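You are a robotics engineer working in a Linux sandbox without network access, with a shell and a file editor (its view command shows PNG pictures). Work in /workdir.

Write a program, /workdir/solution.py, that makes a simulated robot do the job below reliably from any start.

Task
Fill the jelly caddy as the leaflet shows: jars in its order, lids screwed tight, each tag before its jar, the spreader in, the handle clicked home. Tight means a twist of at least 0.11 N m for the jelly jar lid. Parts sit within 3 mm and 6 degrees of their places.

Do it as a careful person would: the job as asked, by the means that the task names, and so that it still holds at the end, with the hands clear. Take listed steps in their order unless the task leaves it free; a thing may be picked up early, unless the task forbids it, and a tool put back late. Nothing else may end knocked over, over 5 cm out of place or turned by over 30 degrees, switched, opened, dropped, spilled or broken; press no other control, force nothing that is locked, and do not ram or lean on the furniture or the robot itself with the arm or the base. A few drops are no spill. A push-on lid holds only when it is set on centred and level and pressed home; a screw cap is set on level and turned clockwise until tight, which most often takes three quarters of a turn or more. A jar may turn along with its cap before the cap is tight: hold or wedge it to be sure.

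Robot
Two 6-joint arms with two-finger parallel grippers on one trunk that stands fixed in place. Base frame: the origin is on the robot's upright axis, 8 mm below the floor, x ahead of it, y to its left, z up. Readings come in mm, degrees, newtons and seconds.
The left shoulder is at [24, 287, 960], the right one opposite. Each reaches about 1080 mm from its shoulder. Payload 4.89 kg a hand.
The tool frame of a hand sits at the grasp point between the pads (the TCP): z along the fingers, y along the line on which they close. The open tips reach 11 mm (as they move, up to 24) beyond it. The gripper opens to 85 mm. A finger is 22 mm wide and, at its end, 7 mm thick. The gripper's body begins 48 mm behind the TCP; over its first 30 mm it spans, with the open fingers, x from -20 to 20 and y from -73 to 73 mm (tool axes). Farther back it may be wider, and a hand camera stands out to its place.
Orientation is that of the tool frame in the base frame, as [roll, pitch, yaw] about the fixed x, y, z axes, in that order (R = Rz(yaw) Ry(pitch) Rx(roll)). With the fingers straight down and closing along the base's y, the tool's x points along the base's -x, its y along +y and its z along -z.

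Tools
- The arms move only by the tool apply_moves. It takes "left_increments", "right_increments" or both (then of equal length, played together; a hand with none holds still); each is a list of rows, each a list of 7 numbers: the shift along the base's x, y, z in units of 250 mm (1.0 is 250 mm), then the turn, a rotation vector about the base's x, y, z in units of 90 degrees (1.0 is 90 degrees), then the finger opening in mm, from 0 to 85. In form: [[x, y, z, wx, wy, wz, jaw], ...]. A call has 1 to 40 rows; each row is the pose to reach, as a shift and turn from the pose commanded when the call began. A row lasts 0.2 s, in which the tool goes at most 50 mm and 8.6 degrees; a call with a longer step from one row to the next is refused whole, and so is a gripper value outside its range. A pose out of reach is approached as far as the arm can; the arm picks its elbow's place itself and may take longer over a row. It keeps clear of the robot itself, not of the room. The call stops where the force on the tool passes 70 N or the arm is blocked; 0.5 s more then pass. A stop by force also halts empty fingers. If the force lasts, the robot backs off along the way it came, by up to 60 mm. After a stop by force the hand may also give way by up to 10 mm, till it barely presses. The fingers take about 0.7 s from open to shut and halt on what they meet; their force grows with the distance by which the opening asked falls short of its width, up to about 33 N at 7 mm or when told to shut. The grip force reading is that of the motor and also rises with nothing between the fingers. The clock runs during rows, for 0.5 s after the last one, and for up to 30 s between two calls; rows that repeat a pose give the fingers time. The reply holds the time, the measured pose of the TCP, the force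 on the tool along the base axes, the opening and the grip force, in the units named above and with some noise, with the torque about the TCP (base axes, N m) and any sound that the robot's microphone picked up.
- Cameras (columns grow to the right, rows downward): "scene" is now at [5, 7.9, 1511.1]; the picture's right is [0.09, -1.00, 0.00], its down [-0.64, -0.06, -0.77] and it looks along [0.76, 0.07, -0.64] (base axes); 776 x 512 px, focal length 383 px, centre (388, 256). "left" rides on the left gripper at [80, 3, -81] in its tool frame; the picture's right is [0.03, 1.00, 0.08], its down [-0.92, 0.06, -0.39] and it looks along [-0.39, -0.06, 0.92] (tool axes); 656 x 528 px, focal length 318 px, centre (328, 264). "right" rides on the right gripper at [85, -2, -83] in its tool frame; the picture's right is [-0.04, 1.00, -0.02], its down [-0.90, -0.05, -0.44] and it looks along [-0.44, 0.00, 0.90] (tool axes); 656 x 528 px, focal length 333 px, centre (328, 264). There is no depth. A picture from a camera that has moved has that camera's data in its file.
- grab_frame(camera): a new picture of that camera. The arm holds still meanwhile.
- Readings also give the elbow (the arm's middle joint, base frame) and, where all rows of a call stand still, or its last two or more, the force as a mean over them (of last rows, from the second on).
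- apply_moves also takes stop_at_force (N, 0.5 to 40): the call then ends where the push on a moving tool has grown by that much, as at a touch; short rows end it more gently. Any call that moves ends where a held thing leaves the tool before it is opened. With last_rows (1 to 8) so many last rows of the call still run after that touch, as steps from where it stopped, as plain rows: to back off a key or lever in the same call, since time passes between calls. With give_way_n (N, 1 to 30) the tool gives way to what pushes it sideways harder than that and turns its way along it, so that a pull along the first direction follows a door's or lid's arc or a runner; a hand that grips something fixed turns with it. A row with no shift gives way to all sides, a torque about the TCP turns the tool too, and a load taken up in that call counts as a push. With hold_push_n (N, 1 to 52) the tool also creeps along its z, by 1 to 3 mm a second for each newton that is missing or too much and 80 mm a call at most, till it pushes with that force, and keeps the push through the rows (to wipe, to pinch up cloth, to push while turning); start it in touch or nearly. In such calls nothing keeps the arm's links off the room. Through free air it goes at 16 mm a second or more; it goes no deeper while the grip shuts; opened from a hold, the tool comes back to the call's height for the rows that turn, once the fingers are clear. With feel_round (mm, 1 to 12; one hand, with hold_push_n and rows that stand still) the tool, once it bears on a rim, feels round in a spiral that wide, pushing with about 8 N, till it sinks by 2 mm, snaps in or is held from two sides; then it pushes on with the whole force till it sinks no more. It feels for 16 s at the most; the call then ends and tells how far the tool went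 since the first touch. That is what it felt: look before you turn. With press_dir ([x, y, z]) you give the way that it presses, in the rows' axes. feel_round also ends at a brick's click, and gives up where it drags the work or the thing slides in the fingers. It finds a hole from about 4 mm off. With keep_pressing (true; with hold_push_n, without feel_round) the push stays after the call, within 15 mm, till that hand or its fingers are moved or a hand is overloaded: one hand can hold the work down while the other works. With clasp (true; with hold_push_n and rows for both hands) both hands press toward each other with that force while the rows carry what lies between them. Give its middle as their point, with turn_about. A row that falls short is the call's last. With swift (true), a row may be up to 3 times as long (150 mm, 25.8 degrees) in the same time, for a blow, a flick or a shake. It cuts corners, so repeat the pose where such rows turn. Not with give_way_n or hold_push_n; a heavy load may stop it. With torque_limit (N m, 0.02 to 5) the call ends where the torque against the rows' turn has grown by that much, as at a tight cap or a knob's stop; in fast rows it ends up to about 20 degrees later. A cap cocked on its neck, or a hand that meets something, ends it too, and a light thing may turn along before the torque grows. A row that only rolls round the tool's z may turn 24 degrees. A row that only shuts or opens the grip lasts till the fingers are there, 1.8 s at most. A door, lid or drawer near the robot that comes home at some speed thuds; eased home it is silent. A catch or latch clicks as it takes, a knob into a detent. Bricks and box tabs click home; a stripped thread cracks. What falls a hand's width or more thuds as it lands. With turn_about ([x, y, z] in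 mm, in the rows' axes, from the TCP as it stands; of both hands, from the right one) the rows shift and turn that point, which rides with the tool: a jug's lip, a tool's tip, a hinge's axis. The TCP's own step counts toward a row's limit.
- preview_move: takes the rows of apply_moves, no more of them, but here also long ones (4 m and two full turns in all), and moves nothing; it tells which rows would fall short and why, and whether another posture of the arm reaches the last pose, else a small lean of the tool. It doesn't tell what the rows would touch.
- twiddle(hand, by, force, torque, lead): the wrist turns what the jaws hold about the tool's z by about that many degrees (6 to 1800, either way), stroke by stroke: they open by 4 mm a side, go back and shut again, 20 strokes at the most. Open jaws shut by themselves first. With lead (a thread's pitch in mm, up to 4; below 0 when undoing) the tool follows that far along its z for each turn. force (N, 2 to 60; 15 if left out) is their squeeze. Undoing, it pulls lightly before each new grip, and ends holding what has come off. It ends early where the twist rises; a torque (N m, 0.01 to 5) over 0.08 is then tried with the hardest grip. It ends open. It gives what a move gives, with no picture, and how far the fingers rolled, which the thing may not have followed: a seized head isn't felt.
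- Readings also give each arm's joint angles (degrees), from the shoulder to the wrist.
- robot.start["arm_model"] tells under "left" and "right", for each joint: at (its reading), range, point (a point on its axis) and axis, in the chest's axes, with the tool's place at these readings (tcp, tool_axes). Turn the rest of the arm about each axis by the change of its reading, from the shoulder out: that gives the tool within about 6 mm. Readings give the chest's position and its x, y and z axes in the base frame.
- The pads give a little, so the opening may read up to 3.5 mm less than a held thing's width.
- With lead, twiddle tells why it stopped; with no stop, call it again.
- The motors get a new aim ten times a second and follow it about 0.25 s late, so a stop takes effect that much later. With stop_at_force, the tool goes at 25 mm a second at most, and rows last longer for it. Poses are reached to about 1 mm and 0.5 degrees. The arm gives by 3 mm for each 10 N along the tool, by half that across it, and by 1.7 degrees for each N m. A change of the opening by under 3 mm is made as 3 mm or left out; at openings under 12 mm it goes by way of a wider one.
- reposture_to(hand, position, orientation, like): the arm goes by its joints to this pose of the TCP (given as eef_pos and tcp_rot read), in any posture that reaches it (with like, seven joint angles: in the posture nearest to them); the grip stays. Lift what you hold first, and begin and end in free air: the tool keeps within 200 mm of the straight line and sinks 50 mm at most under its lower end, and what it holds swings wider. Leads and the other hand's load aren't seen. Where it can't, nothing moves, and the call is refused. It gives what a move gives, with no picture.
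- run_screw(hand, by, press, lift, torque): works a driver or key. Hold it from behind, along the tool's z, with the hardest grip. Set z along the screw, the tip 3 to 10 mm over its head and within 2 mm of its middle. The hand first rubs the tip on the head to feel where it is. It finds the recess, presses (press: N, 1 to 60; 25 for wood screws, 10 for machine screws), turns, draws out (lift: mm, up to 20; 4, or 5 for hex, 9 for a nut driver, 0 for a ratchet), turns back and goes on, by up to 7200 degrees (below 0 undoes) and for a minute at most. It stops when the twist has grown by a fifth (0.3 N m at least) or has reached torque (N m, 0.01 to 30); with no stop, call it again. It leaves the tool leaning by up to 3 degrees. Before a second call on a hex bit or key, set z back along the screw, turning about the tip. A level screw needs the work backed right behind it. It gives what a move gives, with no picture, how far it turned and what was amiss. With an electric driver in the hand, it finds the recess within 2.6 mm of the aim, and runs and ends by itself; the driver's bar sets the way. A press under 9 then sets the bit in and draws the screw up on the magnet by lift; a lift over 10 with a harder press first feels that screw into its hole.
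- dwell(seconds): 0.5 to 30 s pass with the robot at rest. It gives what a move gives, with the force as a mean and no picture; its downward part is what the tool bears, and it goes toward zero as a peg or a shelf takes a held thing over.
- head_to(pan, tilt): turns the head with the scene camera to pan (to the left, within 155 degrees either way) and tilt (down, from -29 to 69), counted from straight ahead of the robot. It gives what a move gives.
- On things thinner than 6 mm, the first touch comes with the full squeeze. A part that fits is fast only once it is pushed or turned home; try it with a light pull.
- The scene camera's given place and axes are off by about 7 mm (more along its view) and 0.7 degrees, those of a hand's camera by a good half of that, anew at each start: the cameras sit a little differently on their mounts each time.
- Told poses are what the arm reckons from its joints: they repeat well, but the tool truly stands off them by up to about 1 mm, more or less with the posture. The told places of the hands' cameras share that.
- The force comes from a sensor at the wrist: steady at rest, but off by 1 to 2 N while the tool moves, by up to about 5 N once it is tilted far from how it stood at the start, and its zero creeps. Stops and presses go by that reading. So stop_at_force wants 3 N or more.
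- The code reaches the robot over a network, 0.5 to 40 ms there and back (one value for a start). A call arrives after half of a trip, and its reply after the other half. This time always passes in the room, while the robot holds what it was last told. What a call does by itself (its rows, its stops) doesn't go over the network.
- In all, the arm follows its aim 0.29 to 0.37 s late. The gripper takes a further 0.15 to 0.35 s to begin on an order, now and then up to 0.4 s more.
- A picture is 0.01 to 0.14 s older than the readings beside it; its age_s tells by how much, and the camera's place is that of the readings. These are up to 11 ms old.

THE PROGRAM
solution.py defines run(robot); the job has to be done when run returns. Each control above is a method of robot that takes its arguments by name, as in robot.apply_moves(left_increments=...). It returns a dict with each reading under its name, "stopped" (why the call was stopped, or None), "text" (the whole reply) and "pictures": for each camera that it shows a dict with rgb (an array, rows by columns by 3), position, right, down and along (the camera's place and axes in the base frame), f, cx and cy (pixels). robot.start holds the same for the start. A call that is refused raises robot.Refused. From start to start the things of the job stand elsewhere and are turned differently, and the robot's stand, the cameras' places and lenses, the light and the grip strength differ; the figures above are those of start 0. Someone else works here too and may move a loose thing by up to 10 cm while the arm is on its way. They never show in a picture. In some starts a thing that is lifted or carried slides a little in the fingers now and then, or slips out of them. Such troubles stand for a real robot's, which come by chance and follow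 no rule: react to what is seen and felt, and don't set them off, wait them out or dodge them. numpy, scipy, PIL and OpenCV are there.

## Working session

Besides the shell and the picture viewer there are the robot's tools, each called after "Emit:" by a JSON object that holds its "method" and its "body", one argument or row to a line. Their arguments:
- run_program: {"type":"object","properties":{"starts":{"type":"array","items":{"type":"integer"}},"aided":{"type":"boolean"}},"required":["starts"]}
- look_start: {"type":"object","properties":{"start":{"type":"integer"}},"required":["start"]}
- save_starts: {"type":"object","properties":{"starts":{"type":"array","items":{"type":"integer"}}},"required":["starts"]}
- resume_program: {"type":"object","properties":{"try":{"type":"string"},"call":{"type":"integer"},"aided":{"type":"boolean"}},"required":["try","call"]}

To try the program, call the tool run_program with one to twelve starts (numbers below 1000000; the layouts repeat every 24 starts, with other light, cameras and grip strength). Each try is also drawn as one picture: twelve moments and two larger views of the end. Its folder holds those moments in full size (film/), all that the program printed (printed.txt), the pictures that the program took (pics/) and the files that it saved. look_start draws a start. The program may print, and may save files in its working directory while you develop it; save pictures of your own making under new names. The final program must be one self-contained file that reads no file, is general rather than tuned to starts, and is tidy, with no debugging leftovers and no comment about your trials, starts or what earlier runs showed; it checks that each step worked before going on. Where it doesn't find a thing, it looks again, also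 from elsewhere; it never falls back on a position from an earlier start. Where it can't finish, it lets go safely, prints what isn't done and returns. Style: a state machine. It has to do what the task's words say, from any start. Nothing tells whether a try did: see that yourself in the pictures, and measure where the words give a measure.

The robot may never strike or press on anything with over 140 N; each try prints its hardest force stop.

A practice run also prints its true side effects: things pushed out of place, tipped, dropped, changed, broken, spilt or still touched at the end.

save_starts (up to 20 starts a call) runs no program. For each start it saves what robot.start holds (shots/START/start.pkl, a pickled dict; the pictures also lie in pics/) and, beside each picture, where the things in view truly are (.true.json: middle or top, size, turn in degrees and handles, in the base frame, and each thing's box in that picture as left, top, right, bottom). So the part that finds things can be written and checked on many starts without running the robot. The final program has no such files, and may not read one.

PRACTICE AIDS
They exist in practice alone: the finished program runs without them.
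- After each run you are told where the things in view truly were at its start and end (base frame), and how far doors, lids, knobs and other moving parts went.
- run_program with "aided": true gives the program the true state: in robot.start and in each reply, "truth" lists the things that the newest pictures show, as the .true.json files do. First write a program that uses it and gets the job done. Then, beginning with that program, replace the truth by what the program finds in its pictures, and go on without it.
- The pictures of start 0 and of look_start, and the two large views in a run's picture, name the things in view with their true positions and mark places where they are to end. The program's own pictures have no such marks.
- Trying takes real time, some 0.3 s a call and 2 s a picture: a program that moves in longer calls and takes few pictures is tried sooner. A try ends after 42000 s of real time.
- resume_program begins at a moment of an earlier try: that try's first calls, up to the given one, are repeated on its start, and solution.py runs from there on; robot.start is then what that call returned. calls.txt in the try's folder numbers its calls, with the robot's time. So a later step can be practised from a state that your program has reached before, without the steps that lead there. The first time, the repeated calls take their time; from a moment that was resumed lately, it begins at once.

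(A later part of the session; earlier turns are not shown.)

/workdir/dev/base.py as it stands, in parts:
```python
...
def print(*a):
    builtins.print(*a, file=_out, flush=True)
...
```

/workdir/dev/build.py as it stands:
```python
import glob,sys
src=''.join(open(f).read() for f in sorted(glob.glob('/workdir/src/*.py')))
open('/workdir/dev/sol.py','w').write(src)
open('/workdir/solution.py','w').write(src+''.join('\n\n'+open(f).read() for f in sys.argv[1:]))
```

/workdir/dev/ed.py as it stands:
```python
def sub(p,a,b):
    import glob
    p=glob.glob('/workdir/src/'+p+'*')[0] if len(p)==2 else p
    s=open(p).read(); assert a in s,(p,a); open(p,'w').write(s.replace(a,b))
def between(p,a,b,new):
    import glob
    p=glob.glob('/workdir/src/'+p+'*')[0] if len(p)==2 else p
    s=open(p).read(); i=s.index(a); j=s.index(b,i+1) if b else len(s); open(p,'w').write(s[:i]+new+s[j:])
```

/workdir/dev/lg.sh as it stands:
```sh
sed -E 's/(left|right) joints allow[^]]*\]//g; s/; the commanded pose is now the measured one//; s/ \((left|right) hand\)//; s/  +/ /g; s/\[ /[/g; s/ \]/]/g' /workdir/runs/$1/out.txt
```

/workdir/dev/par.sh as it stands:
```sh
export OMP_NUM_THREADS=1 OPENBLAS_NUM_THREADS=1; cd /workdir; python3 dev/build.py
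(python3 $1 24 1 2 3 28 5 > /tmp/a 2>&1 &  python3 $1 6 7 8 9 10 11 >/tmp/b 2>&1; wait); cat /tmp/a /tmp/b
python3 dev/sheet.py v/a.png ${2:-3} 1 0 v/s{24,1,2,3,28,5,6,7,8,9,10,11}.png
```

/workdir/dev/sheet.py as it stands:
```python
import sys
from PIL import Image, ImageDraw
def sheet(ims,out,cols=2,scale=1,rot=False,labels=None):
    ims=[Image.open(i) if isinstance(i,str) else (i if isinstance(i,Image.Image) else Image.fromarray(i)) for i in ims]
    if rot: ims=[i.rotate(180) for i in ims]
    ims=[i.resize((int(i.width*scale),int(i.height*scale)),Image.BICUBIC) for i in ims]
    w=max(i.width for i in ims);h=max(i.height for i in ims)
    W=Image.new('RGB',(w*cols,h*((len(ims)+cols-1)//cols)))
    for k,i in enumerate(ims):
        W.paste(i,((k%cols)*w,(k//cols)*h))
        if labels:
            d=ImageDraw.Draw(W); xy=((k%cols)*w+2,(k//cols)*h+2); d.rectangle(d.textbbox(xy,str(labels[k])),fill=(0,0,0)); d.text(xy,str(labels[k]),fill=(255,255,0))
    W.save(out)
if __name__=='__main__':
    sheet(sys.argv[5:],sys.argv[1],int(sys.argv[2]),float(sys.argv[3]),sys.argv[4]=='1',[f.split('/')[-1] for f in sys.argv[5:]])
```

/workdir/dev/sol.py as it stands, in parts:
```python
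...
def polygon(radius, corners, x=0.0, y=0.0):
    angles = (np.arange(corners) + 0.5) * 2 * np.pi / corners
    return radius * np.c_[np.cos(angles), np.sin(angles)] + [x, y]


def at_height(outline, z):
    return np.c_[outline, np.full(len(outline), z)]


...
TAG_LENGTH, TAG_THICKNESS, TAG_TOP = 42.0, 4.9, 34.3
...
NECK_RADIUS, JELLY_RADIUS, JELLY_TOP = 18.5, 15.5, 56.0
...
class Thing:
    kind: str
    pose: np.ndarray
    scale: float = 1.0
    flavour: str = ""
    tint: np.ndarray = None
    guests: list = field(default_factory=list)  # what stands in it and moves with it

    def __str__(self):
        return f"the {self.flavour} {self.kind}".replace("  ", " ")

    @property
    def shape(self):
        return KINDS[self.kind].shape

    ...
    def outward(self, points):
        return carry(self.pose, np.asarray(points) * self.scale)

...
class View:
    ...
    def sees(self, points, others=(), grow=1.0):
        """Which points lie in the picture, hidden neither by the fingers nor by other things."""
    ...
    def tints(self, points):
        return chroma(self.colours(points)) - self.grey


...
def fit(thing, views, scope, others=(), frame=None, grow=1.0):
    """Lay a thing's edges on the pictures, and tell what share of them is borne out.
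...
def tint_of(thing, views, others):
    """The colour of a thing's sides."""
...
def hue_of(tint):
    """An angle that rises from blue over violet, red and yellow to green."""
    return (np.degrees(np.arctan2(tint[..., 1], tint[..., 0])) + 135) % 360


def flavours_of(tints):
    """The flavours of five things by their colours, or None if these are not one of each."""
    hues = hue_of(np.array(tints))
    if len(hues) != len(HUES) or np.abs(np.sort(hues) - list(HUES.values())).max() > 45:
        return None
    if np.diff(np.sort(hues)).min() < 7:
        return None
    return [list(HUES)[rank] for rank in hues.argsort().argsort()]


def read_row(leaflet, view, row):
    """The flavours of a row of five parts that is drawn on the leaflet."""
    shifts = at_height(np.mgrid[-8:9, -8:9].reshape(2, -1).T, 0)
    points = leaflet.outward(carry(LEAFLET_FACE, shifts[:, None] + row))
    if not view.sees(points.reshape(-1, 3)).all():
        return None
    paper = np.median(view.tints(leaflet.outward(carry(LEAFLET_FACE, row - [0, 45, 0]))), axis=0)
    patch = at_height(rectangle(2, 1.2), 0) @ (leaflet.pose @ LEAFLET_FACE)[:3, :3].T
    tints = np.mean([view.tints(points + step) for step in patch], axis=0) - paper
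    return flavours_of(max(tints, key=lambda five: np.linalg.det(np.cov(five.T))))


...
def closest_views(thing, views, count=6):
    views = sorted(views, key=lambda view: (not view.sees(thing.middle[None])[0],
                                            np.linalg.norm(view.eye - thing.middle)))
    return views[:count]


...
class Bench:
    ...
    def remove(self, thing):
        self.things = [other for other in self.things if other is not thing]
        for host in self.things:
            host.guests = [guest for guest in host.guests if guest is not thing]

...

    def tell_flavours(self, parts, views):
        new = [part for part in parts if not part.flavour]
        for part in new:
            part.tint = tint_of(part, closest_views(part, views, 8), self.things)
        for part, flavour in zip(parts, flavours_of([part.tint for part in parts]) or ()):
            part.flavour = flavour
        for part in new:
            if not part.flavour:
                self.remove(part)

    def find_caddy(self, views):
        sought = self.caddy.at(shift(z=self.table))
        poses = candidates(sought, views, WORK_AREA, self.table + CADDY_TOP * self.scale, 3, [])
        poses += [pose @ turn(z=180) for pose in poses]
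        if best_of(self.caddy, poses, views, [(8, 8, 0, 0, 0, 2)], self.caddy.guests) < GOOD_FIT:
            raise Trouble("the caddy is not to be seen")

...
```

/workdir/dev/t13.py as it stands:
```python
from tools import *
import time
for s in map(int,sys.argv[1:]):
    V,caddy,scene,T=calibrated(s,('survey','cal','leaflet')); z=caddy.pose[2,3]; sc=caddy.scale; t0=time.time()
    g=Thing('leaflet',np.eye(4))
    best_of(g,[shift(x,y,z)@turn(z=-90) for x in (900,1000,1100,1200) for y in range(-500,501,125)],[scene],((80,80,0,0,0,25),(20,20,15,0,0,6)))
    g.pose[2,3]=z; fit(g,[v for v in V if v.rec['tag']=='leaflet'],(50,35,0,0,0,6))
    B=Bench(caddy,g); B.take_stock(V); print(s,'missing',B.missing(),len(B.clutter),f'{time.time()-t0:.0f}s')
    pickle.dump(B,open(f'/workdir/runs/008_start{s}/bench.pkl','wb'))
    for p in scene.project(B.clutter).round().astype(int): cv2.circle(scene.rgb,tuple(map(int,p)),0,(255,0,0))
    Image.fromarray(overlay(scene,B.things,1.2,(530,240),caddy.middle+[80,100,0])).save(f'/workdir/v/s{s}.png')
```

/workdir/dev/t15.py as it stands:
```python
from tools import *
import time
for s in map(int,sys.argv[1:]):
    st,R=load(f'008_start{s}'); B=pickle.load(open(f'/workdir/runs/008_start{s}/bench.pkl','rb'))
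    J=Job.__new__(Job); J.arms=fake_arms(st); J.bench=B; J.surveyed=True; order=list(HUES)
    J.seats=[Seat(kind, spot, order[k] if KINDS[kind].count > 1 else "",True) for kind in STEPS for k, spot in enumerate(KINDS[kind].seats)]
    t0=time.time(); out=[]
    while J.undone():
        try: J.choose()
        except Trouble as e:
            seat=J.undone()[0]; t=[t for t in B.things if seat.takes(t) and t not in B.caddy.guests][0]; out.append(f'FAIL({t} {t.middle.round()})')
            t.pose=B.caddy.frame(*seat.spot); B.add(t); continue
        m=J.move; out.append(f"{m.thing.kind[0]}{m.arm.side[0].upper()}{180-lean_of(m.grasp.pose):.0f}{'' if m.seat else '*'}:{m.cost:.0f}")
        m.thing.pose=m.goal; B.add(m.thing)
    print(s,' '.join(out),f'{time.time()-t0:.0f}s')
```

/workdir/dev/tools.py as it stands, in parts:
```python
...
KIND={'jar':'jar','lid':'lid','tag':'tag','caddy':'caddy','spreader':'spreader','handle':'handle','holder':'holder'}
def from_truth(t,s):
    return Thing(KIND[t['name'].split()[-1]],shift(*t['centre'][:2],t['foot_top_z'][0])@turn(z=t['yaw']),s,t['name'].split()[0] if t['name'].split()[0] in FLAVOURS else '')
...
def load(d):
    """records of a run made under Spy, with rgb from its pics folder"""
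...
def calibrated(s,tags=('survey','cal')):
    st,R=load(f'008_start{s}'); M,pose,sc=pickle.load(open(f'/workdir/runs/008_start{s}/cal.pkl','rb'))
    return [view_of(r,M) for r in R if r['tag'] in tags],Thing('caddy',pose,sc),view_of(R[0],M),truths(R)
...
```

View /workdir/start0/pics/000_scene.png

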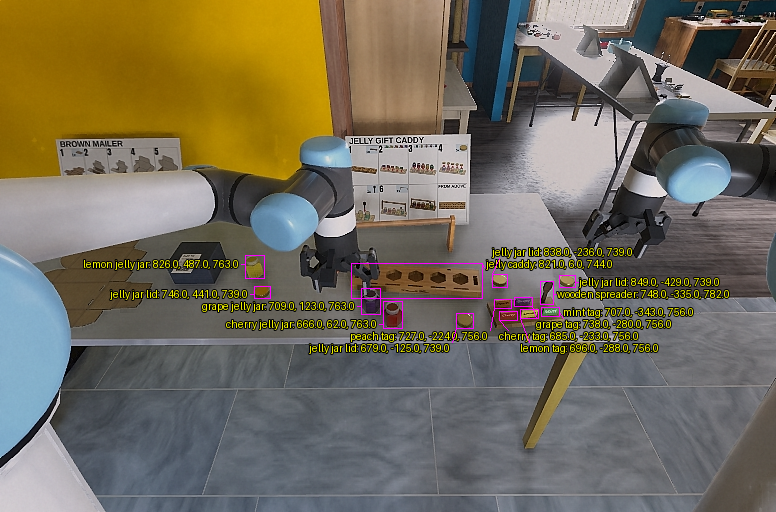

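```bash
cd /workdir && bash dev/lg.sh 009_start0 | awk '/^== .* the  *lid|^== .*lid/{c++} c==1' | cut -c1-200 | head -70; bash dev/lg.sh 009_start8 | awk '/^==/{c++} c==1' | cut -c1-260 | head -30
```

```text
== 481 the lid [838. -236. 739.] right tilt 0 w40 cost 2.5 -> the mint lid [821. -121. 797.] 4s
 APPROACH @481 t=1053
 482 l [429.9 699.9 1079.9] r54 w51.6 F [0.1 -0.1 -0.7] T [0.04 -0.02 0.] 
 483 r [838.1 -235.4 823.4] r4 w53.1 F [-0.2 1.4 0.1] T [-0.2 -0.06 0.] 
 fit the lid n=1 0.76 [0.05 0.13 0. -0. -0. -0.]
 GRASP @484 t=1070
 485 r [838.2 -235. 762.7] r4 w53.1 F [-0.3 0.6 0.6] T [-0.08 -0.06 0.] 
 486 r [836.8 -236.4 757.9] r3 w53.1 F [-0.6 0.7 0.5] T [-0.1 -0.1 0.] 
 487 r [837.6 -236.2 757.8] r3 w40.9 F [-0.6 0.7 0.6] T [-0.1 -0.12 0.] 
 CARRY @487 t=1077
 488 r [837.5 -235.8 851.] r4 w40.9 F [-0.3 0.8 0.1] T [-0.12 -0.07 -0.02] 
 489 r [820.3 -121.4 914.5] r-17 w40.9 F [-0.7 1.1 0.2] T [-0.15 -0.14 -0.01] 
 490 r [820.2 -121.3 849.8] r-17 w40.9 F [-0.4 0.5 -0.1] T [-0.08 -0.07 0.01] 
 ALIGN @490 t=1086
 fit the caddy n=1 0.88 [-0.33 -0.17 -0.1 -0. 0. -0.03]
 492 l [859.4 30.9 988.] r102 w85.3 F [-0.5 -0.3 0.3] T [0.11 -0.04 0.04] 
 fit the caddy n=1 0.86 [0.2 -0.08 0.42 0. -0. 0.01]
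 fit the lid n=2 0.77 [-0.32 -0.06 0.48 -0.09 1.23 -0.01]
 INSERT @493 t=1093
 494 r [820.5 -120.4 832.6] r-16 w40.9 F [-0.1 0.1 0.6] T [-0.02 -0.04 0.02] 
 495 r [820.4 -120.3 830.6] r-17 w40.9 F [-0.2 0.7 0.6] T [-0.11 -0.04 0.01] 
 496 r [819.8 -120.5 827.7] r-17 w40.9 F [-0.1 0.8 0.6] T [-0.1 -0.03 0.] 
 497 r [820.2 -120.6 820.7] r-17 w40.9 F [-0.6 0.9 1.7] T [-0.15 -0.1 0.] stopped in row 11: the force on the tool changed by as much as was asked; the commanded pose now lies on the row's line, as fa
 SCREW @497 t=1100
 498 r [819.7 -120.8 819.2] r163 w40.9 F [-0.3 0. 6.4] T [-0.15 -0.1 0.03] 
 499 r [819.6 -120.9 819.2] r163 w48.7 F [-1.2 1. 0.7] T [-0.14 -0.19 0.] 
 500 r [819.8 -120.7 816.7] r-131 w48.7 F [-0.7 1.4 0.1] T [-0.21 -0.12 -0.01] 
 501 r [819.8 -120.9 819.3] r-168 w48.7 F [-0.8 1.5 -0.1] T [-0.21 -0.14 -0.02] 
 502 r [819.8 -120.9 819.4] r-168 w40.9 F [-0.9 1.3 0.] T [-0.2 -0.13 -0.02] 
 503 r [820.4 -120.5 817.7] r-15 w40.9 F [-1.9 1.7 0.3] T [-0.2 -0.18 -0.18] stopped in row 17: the torque grew by the amount asked
 LET_GO @503 t=1123
 504 r [820.4 -120.5 817.8] r-16 w48.7 F [-1.3 0.9 0.3] T [-0.13 -0.21 -0.01] 
 505 r [818.7 -121.6 883.] r-16 w48.7 F [-1.4 0.5 0.1] T [-0.08 -0.22 -0.03] 
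 fit the lid n=1 0.74 [-1.04 -0.05 -0.49 0.04 -0.04 0.01]
 => in caddy [0.46 -0.3 -3.86] lean 0.8 offers 0
 CHOOSE @506 t=1126
== 60 the grape tag [726. -246. 750.] right tilt 0 w5 cost 3.0 -> the grape tag [817. -101. 735.] 1s
 APPROACH @60 t=151
 61 r [727. -246. 843.] r85 w17.2 F [0.9 0.6 0.3] T [-0.08 0.15 0.] 
 fit the grape tag n=1 0.84 [0.34 0.27 -0.01 0. 0. 0.02]
 GRASP @62 t=178
 63 r [726.3 -245.8 782.5] r85 w17.2 F [0.2 0.4 0.3] T [-0.06 0.04 0.01] 
 64 r [725.1 -245.6 778.2] r85 w17.2 F [0.1 -0.1 0.7] T [0. 0.02 0.01] 
 65 r [725.2 -245.6 778.3] r85 w4.8 F [0.4 -0.1 0.8] T [0. 0.06 0.] 
 CARRY @65 t=184
 66 r [726.6 -245.6 870.5] r85 w4.8 F [0.5 0.4 -0.4] T [-0.07 0.09 0.02] 
 67 r [775.6 -168.5 872.4] r-5 w0.0 F [0.5 -0.2 0.] T [0.02 0.08 0.01] heard: thud stopped in row 16: the held thing left the tool
!! TROUBLE carry 67 Trouble('the right arm did not arrive: stopped in row 16: the held thing left the tool')
 RECOVER @67 t=191
 68 r [775.4 -168.4 872.5] r-5 w8.1 F [0.1 -0.6 0.3] T [0.08 0.02 0.01] 
 69 r [775.7 -168.4 937.2] r-5 w8.1 F [0.1 -0.2 -0.5] T [0.04 0.04 0.01] 
 SURVEY @69 t=194
 70 r [429.6 -699.6 1079.4] r-54 w8.1 F [0.1 0.7 0.1] T [-0.1 0.03 0.] 
 71 r [505.6 -84.7 1001.6] r22 w85.1 F [0.8 -0.3 0.5] T [0.05 0.11 0.] 
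 73 r [726.5 -85.2 1001.] r16 w85.1 F [1.2 0.1 0.5] T [-0.01 0.18 -0.01] 
 75 r [786.3 -85.1 1001.4] r16 w85.1 F [-0.1 -0.5 -1.] T [0.06 -0.07 0.02] 
 77 r [806.1 -405. 1001.2] r-9 w85.1 F [0.2 0.5 -1.] T [-0.05 -0.01 -0.02] 
 79 r [725.7 -405.6 1002.3] r-9 w85.1 F [0.8 0.2 0.7] T [-0.02 0.12 0.02] 
 81 r [505.5 -404.7 1001.2] r-15 w85.1 F [1.1 -0.7 0.] T [0.11 0.16 0.01] 
 83 r [430.4 -700.2 1079.7] r-54 w85.1 F [0.7 0.4 0.6] T [-0.06 0.13 0.01] 
 84 l [505.8 175.2 1001.] r-13 w85.1 F [0.3 -0.2 -1.] T [0.03 0.06 -0.01] 
 86 l [726.2 175.1 1001.] r-9 w85.1 F [0.4 -0.7 -0.6] T [0.09 0.05 -0.02] 
 88 l [786.2 174.5 1001.8] r-9 w85.1 F [0.4 -0.4 -0.7] T [0.04 0.02 0.02] 
 90 l [806.1 495.6 1001.1] r17 w85.1 F [0.3 -0.5 -0.7] T [0.06 -0.02 0.02] 
 92 l [725.4 494.8 1001.9] r17 w85.1 F [0. -0.6 -0.1] T [0.11 0. -0.02] 
 94 l [505.5 495.3 1001.1] r26 w85.1 F [0.7 -0.5 0.2] T [0.09 0.05 -0.01] 
```

```bash
cd /workdir && bash dev/lg.sh 009_start0 | awk '/^== .*handle/{c++} c==1' | cut -c1-220 | head -50; cat dev/exp.py; sed -n '495,505p' runs/009_start0/calls.txt | cut -c1-200
cat > solution.py <<'EOF'
import numpy as np
def run(robot):
    def mv(rows, **k):
        r = robot.apply_moves(right_increments=rows, **k)
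        extra = [l for l in r['text'].split('\n') if not l.startswith(('left_', 'right_', 'time', 'chest', 'head', 'truth')) and 'joints allow' not in l]
        print(r['right_eef_pos'][2], r['right_tcp_rot'][2], r['right_wrist_force'][2], r['right_torque'][2], ' '.join(extra)[:60])
        return r
    mv([[0,0,-4*a/360/250,0,0,-a/90,0] for a in range(8,300,8)], torque_limit=0.05, hold_push_n=5)
    mv([[0]*7]*2)
    for k in range(25):
        r=mv([[0,0,0,0,0,-2/90,0]]*2)
        if r['right_torque'][2]>0.3: break
    mv([[0]*7]*5)
    mv([[0]*6+[50]])
EOF
```

```text
== 679 the handle [957. 69. 797.] left tilt 22 w17 cost 2.8 -> the handle [821. 7. 741.] 1s
 APPROACH @679 t=1563
 680 r [430.1 -700. 1080.1] r-54 w13.9 F [-0.7 0.8 -0.1] T [-0.09 -0.12 -0.01] 
 681 l [929.2 79.3 917.9] r70 w29.9 F [-0.5 -0.3 -0.9] T [0.01 -0.13 0.01] 
 fit the handle n=1 0.84 [0.25 -0.32 -0. -0. 0. -0.07]
 GRASP @682 t=1573
 683 l [951.1 72.3 861.6] r70 w29.9 F [-0.7 -0.5 -0.3] T [0.05 -0.13 0.04] 
 684 l [952.3 71.2 857.5] r70 w29.9 F [-0.1 -0.4 -0.5] T [0.05 -0.04 0.01] 
 685 l [952.4 71.2 857.3] r70 w16.5 F [-0.1 -0.1 -0.6] T [-0.04 -0.07 0.01] 
 CARRY @685 t=1580
 686 l [929.3 78.8 945.] r70 w16.5 F [-0.2 -0.5 -1.6] T [0.05 -0.09 0.01] 
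 687 l [796.6 21.1 954.1] r75 w16.5 F [0.1 -0.1 -1.7] T [0.01 -0.02 -0.01] 
 688 l [817.6 9.7 893.6] r74 w16.5 F [-0.7 -0.5 -1.2] T [0.07 -0.11 0.04] 
 ALIGN @688 t=1589
 fit the caddy n=1 0.86 [0. 0.32 -0. -0. 0. -0.05]
 690 r [704.7 -106.1 943.2] r-29 w85.3 F [-1.9 0.3 -0.5] T [0.05 -0.26 -0.16] 
 fit the caddy n=1 0.90 [0.36 0.1 -0.26 -0. -0. 0.05]
 fit the handle n=2 0.82 [0.34 -1.3 0.5 -0.33 -0.12 -0.25]
 INSERT @691 t=1596
 692 l [817.8 9.3 886.5] r74 w16.5 F [-0.1 -0.2 -1.5] T [0.01 -0.06 0.] 
 693 l [818. 9.4 882.7] r74 w16.5 F [0. -0.8 -1.2] T [0.1 -0.03 0.05] 
 694 l [816.8 8.7 879.9] r74 w16.5 F [-0.1 -0.1 -1.4] T [-0.01 -0.05 -0.01] 
 695 l [818.3 9.1 865.7] r74 w16.5 F [-0.3 -0.3 0.1] T [0.03 -0.06 0.01] stopped in row 20: the force on the tool changed by as much as was asked; the commanded pose now lies on the row's line, as far along as the tool g
 LET_GO @695 t=1604
 696 l [818.3 9.1 865.7] r74 w25.2 F [0. -0.3 -1.2] T [0.02 -0.06 0.01] 
 697 l [798. 21.2 926.2] r74 w25.2 F [-0.1 -0.5 -1.2] T [0.04 -0.09 -0.01] 
 fit the handle n=1 0.85 [3.26 1.4 3.15 -0.03 -0.63 0.17]
 => in caddy [-3. -0.86 3.82] lean 0.6 offers 0
 CHOOSE @698 t=1608
def run(robot):
    robot = Spy(robot)
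    arms = [Arm(robot, 'right'), Arm(robot, 'left')]
    for a in arms: a.move(a.pointing([430, 700 * a.sign, 1080]))
    robot.tag = 'scene'; robot.grab_frame(camera='scene')
    cad = [t for t in robot.truth if t['name'] == 'jelly caddy'][0]; c = np.array([*cad['centre'][:2], cad['foot_top_z'][1]])
    for a in arms:
        robot.tag = 'survey'
        for x, y in ((560, 470), (820, 470), (800, 170), (540, 150)):
            a.move(a.pointing([x, y * a.sign, 1000])); a.look()
        robot.tag = 'cal'
        over = a.drawn_in(a.pointing(c + [0, 50 * a.sign, 165]), 5)
        for roll in (-125, 0, 125): a.move(a.rolled(over, roll)); a.look()
        a.move(a.pointing(c + [-40, 170 * a.sign, 170], -75 * a.sign, 28)); a.look()
        a.move(a.pointing(c + [-130, 0, 150], 0, 30)); a.look()
        a.move(a.pointing(c + [-60, 60 * a.sign, 160], 0, -20)); a.look()
        robot.tag = 'leaflet'
        a.move(a.pointing([900, 80 * a.sign, 1010], -10 * a.sign, 35)); a.look()
        a.move(a.pointing([430, 700 * a.sign, 1080]))
495 1096.3 s apply_moves
496 1097.5 s apply_moves
497 1100.3 s apply_moves
498 1104.5 s apply_moves
499 1106.7 s apply_moves
500 1115.3 s apply_moves
501 1117.2 s apply_moves
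502 1119.3 s apply_moves
503 1123.2 s apply_moves
504 1124.4 s apply_moves
505 1126.5 s apply_moves
```

Emit:
{"method": "resume_program", "body": {
  "try": "009_start0",
  "call": 502
}}

```text
start 0: the program ran to its end; ended at 1143 s after 17 calls; force stops 0; side effects: the hand isn't clear of jc lid1; picture: runs/010_start0/film.png
truly, at the start (base frame, mm): jelly caddy middle [821.0, 6.0, 744.0], turned -91.0 degrees; grape jelly jar middle [709.0, 123.0, 763.0], turned 5.0 degrees; grape tag middle [738.0, -280.0, 756.0], turned -79.0 degrees; cherry jelly jar middle [666.0, 62.0, 763.0], turned -179.0 degrees; cherry tag middle [685.0, -233.0, 756.0], turned -79.0 degrees; peach jelly jar middle [859.0, 255.0, 763.0], turned -69.0 degrees; peach tag middle [727.0, -224.0, 756.0], turned -79.0 degrees; lemon jelly jar middle [826.0, 487.0, 763.0], turned -63.0 degrees; lemon tag middle [696.0, -288.0, 756.0], turned 101.0 degrees; mint tag middle [707.0, -343.0, 756.0], turned -79.0 degrees; wooden spreader middle [748.0, -335.0, 782.0], turned 101.0 degrees; jelly jar lid middle [838.0, -236.0, 739.0], turned 167.0 degrees; jelly jar lid middle [679.0, -125.0, 739.0], turned -109.0 degrees; jelly jar lid middle [849.0, -429.0, 739.0], turned -15.0 degrees; jelly jar lid middle [746.0, 441.0, 739.0], turned 54.0 degrees; jelly jar lid middle [977.0, 319.0, 739.0], turned 37.0 degrees
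truly, at the end (base frame, mm): jelly caddy middle [820.0, 7.0, 744.0], turned -91.0 degrees; grape jelly jar middle [826.0, 134.0, 771.0], turned 28.0 degrees; grape tag middle [786.0, 136.0, 758.0], turned 89.0 degrees; cherry jelly jar middle [825.0, 71.0, 771.0], turned -31.0 degrees; cherry tag middle [784.0, 72.0, 758.0], turned 89.0 degrees; peach jelly jar middle [824.0, 7.0, 771.0], turned 149.0 degrees; peach tag middle [783.0, 8.0, 758.0], turned 88.0 degrees; lemon jelly jar middle [822.0, -56.0, 771.0], turned -151.0 degrees; lemon tag middle [782.0, -56.0, 758.0], turned -92.0 degrees; mint jelly jar middle [820.0, -121.0, 771.0], turned 86.0 degrees; mint tag middle [780.0, -120.0, 758.0], turned -92.0 degrees; jelly jar lid middle [820.0, -121.0, 798.0], turned -141.0 degrees; jelly jar lid middle [679.0, -125.0, 739.0], turned -109.0 degrees; jelly jar lid middle [746.0, 441.0, 739.0], turned 54.0 degrees; jelly jar lid middle [977.0, 319.0, 739.0], turned 37.0 degrees; caddy handle middle [958.0, 70.0, 797.0], turned -81.0 degrees
818.4 -132.3 0.9 -0.1 stopped in row 19 (right hand): the torque grew by the amoun
818.4 -132.1 0.3 -0.09 
818.3 -134.2 0.3 0.02 
818.3 -136.0 0.1 0.01 
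818.3 -137.9 0.3 0.09 
818.3 -139.8 0.2 0.1 
818.2 -141.9 0.0 0.12 
818.2 -143.6 0.4 0.13 
818.2 -145.7 0.3 0.15 
818.1 -147.8 0.2 0.16 
818.1 -149.8 0.3 0.18 
818.1 -151.7 0.5 0.19 
818.0 -153.9 0.4 0.2 
818.0 -155.6 0.5 0.19 
818.0 -157.7 0.0 0.32 
818.0 -157.7 0.0 0.31 
818.0 -158.2 0.0 0.01
```

```bash
cd /workdir && cat > dev/t16.py <<'EOF'
from tools import *
out=[]
for s in map(int,sys.argv[1:]):
    V,caddy,scene,T=calibrated(s,('survey','cal','leaflet'))
    things=[from_truth(t,caddy.scale) for t in T if t['name'].split()[-1] in KIND]
    for t in things:
        if t.kind in('tag','jar'):
            vs=closest_views(t,V,8); fit(t,vs,(2,2,2,0,0,2),things)
            a=tint_of(t,vs,things)
            if t.kind=='jar':
                p=t.outward(at_height(np.r_[polygon(3,4),polygon(7,8)],JELLY_TOP))
            else: p=t.outward(np.c_[np.linspace(-16,16,12),np.zeros(12),np.full(12,TAG_TOP)])
            o=[x for x in things if x is not t]
            b=np.median(np.concatenate([v.tints(p)[v.sees(p,o)] for v in vs]),axis=0)
            out.append((s,t.kind,t.flavour,a,b))
pickle.dump(out,open(f'/tmp/t16_{sys.argv[1]}.pkl','wb'))
EOF
bash dev/par.sh dev/t16.py; python3 - <<'EOF'
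import pickle,numpy as np,cv2
o=pickle.load(open('/tmp/t16_24.pkl','rb'))+pickle.load(open('/tmp/t16_6.pkl','rb'))
im=np.full((900,900,3),255,np.uint8)
C={'grape':(160,0,120),'cherry':(0,0,220),'peach':(0,140,255),'lemon':(0,200,200),'mint':(0,160,0)}
for s,k,f,a,b in o:
    for j,t in enumerate((a,b)):
        c=np.array([130+450*j,330+450*(k=='jar')]); cv2.drawMarker(im,tuple(map(int,c)),(0,0,0))
        p=c+t*[220,-220]; cv2.putText(im,str(s%24),(int(p[0])-4,int(p[1])+4),0,0.35,C[f])
cv2.imwrite('/workdir/v/a.png',im)
for k in('tag','jar'):
  for f in C: print(k,f,np.mean([[a,b] for s,kk,ff,a,b in o if (kk,ff)==(k,f)],axis=0).round(2).tolist())
EOF
```

```text
tag grape [[0.21, -0.24], [0.2, -0.28]]
tag cherry [[0.57, 0.35], [0.6, 0.32]]
tag peach [[0.33, 0.66], [0.32, 0.61]]
tag lemon [[0.1, 0.7], [0.08, 0.64]]
tag mint [[-0.2, 0.25], [-0.31, 0.25]]
jar grape [[0.16, -0.18], [0.18, -0.07]]
jar cherry [[0.52, 0.34], [0.51, 0.58]]
jar peach [[0.42, 0.79], [0.39, 1.01]]
jar lemon [[0.11, 0.95], [0.12, 1.3]]
jar mint [[-0.32, 0.18], [-0.23, 0.44]]
```

View /workdir/v/a.png

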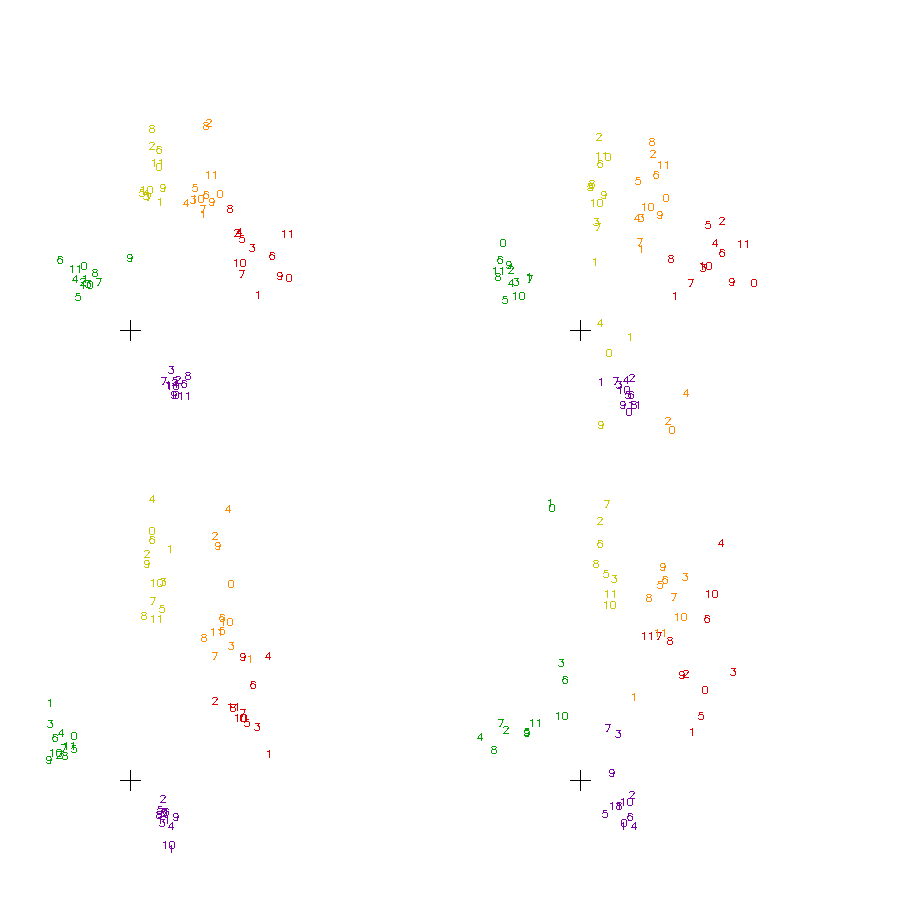

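```bash
cd /workdir && PYTHONPATH=dev python3 - <<'EOF'
from ed import *
between('40','def flavours_of','def read_row','''def flavours_of(tints, flavours=tuple(HUES)):
    """Share flavours out among as many colours; None if the colours don't suit them."""
    if len(tints) != len(flavours):
        return None
    hues = hue_of(np.reshape(tints, (-1, 2)))
    off = np.sort(hues) - [HUES[flavour] for flavour in flavours]
    if (np.abs(off) > 70).any() or (np.diff(np.sort(hues)) < 6).any():
        return None
    return [flavours[rank] for rank in hues.argsort().argsort()]


''')
between('45','    def tell_flavours','    def find_caddy','''    def tell_flavours(self, parts, views):
        new = [part for part in parts if not part.flavour]
        tints = [tint_of(part, closest_views(part, views, 8), self.things) for part in new]
        lacking = [flavour for flavour in HUES if all(part.flavour != flavour for part in parts)]
        for part, flavour in zip(new, flavours_of(tints, lacking) or ()):
            part.flavour = flavour
        for part in new:
            if not part.flavour:
                self.remove(part)

''')
sub('20','    tint: np.ndarray = None\n','')
EOF
bash dev/par.sh dev/t13.py
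```

```text
24 missing [] 505 26s
1 missing [] 792 21s
2 missing [] 607 22s
3 missing [] 128 20s
28 missing [] 66 19s
5 missing [] 175 18s
6 missing [] 560 25s
7 missing [] 174 22s
8 missing [] 175 20s
9 missing [] 197 20s
10 missing [] 6 22s
11 missing [] 10 18s
```

View /workdir/v/a.png

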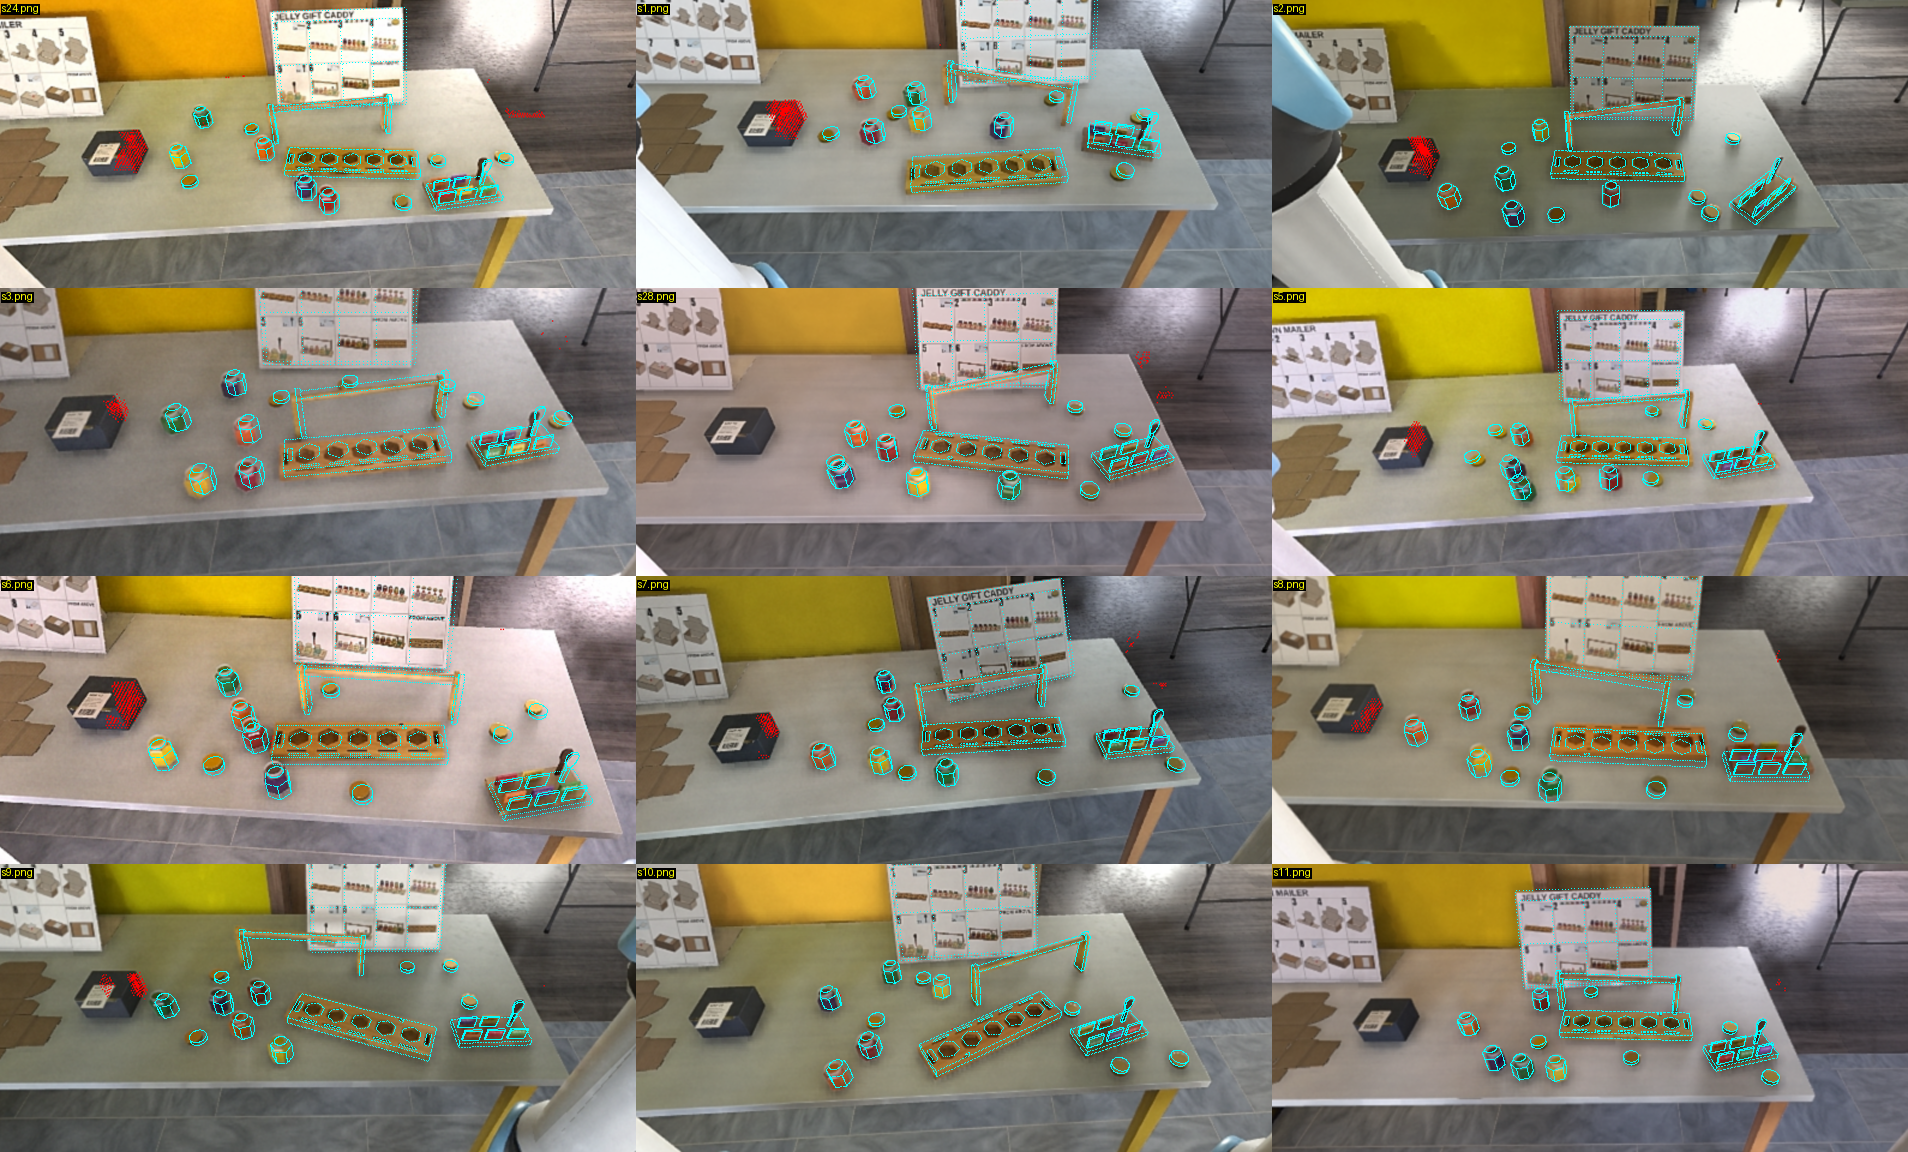

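```bash
cd /workdir && bash dev/par.sh dev/t15.py
```

```text
24 tR50:11 tR0:3 tR0:3 tR0:3 tR10:4 jL0:1 jL0:3 jL10:3 jL0:3 jL20:6 lR0:2 lR0:2 lL0:2 lR0:3 lL10*:4 lL0:2 sR0:3 hL22:3 38s
1 tR50:10 tR0:3 tR0:3 tR0:3 tR0:3 jL0:2 jL0:3 jL0:2 jL0:3 jL10:3 lR0:2 lL0:2 lL0:3 lR0:2 FAIL(the lid [ 981. -124.  724.]) sR0:3 hL20:3 22s
2 tR0:3 tR0:3 tR10:4 tR0:6 tL10:4 jL0:1 jL0:3 jL0:2 jL10:3 jL0:3 lR0:3 lL0:2 lL0:2 lL0:2 lR20*:4 lL0:2 sR20:4 hL14:2 35s
3 tR0:3 tR0:3 tR0:3 tR0:6 tR0:3 jR0:1 jL0:3 jL30:5 jR10:3 jL20:4 lR0:2 lR0:3 lR0:2 lL30*:5 lL0:2 lR20*:6 lL0:2 sR0:2 hR0:2 44s
28 tR50:10 tR0:3 tR0:3 tR0:3 tR20:5 jL0:2 jL0:3 jL0:2 jL0:3 jL10:2 lR0:2 lL0:3 lR0:2 lL0:2 lR10*:4 lL0:2 sR0:2 hL28:4 43s
5 tR0:3 tR0:3 tR40:10 tR0:3 tR0:3 jL0:1 jL0:3 jR0:2 jL0:3 jR10:3 lR0:2 lR0:3 lL0:3 lL0:2 FAIL(the lid [1017. -131.  736.]) sR0:3 hR20:3 25s
6 tR0:2 tR50:10 tR0:2 tR0:3 tR0:3 jL0:1 jL10:3 jL10:2 jL10:2 jL0:3 lL0:2 lL0:2 lR0:2 lR0:2 FAIL(the lid [894.  79. 722.]) sR0:2 hR0:2 28s
7 tR0:3 tR0:3 tR0:3 tR0:3 tR0:6 jL20:2 jR0:1 jR10:3 jL20:4 jL50*:14 jL0:3 lL0:3 lR0:2 lL0:4 lR0:2 lR10*:4 lR0:2 sR0:3 hR20:3 42s
8 tR0:3 tR0:3 tR20:7 tR0:3 tR10:7 jL0:1 jL0:3 jL10:2 jL0:3 jL0:3 lR0:2 lR0:2 lL0:2 lL0:3 lR20*:5 lL0:2 sR0:3 hL10:2 45s
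9 tR50:10 tR0:2 tR0:2 tR0:2 tR0:3 jL0:2 jL10:3 jR0:1 jR10:2 jL10:4 lR0:2 lR0:2 lL0:2 lR0:2 lL0:3 sR0:2 hR14:2 27s
10 tR10:8 tR0:3 tR0:4 tR0:6 tL0:3 jL0:2 jL10:2 jL0:1 jL10:2 jL10:3 lR0:2 lL0:2 lR0:2 lL0:2 lR0:2 sR0:3 hR0:2 28s
11 tR0:3 tR0:3 tR0:3 tR0:3 tR10:6 jL20:3 jL0:3 jR0:1 jR0:3 jL20:4 lR0:2 lL0:3 lR0:2 lR0:2 FAIL(the lid [1019.   18.  730.]) sR0:6 hR14:3 20s
```

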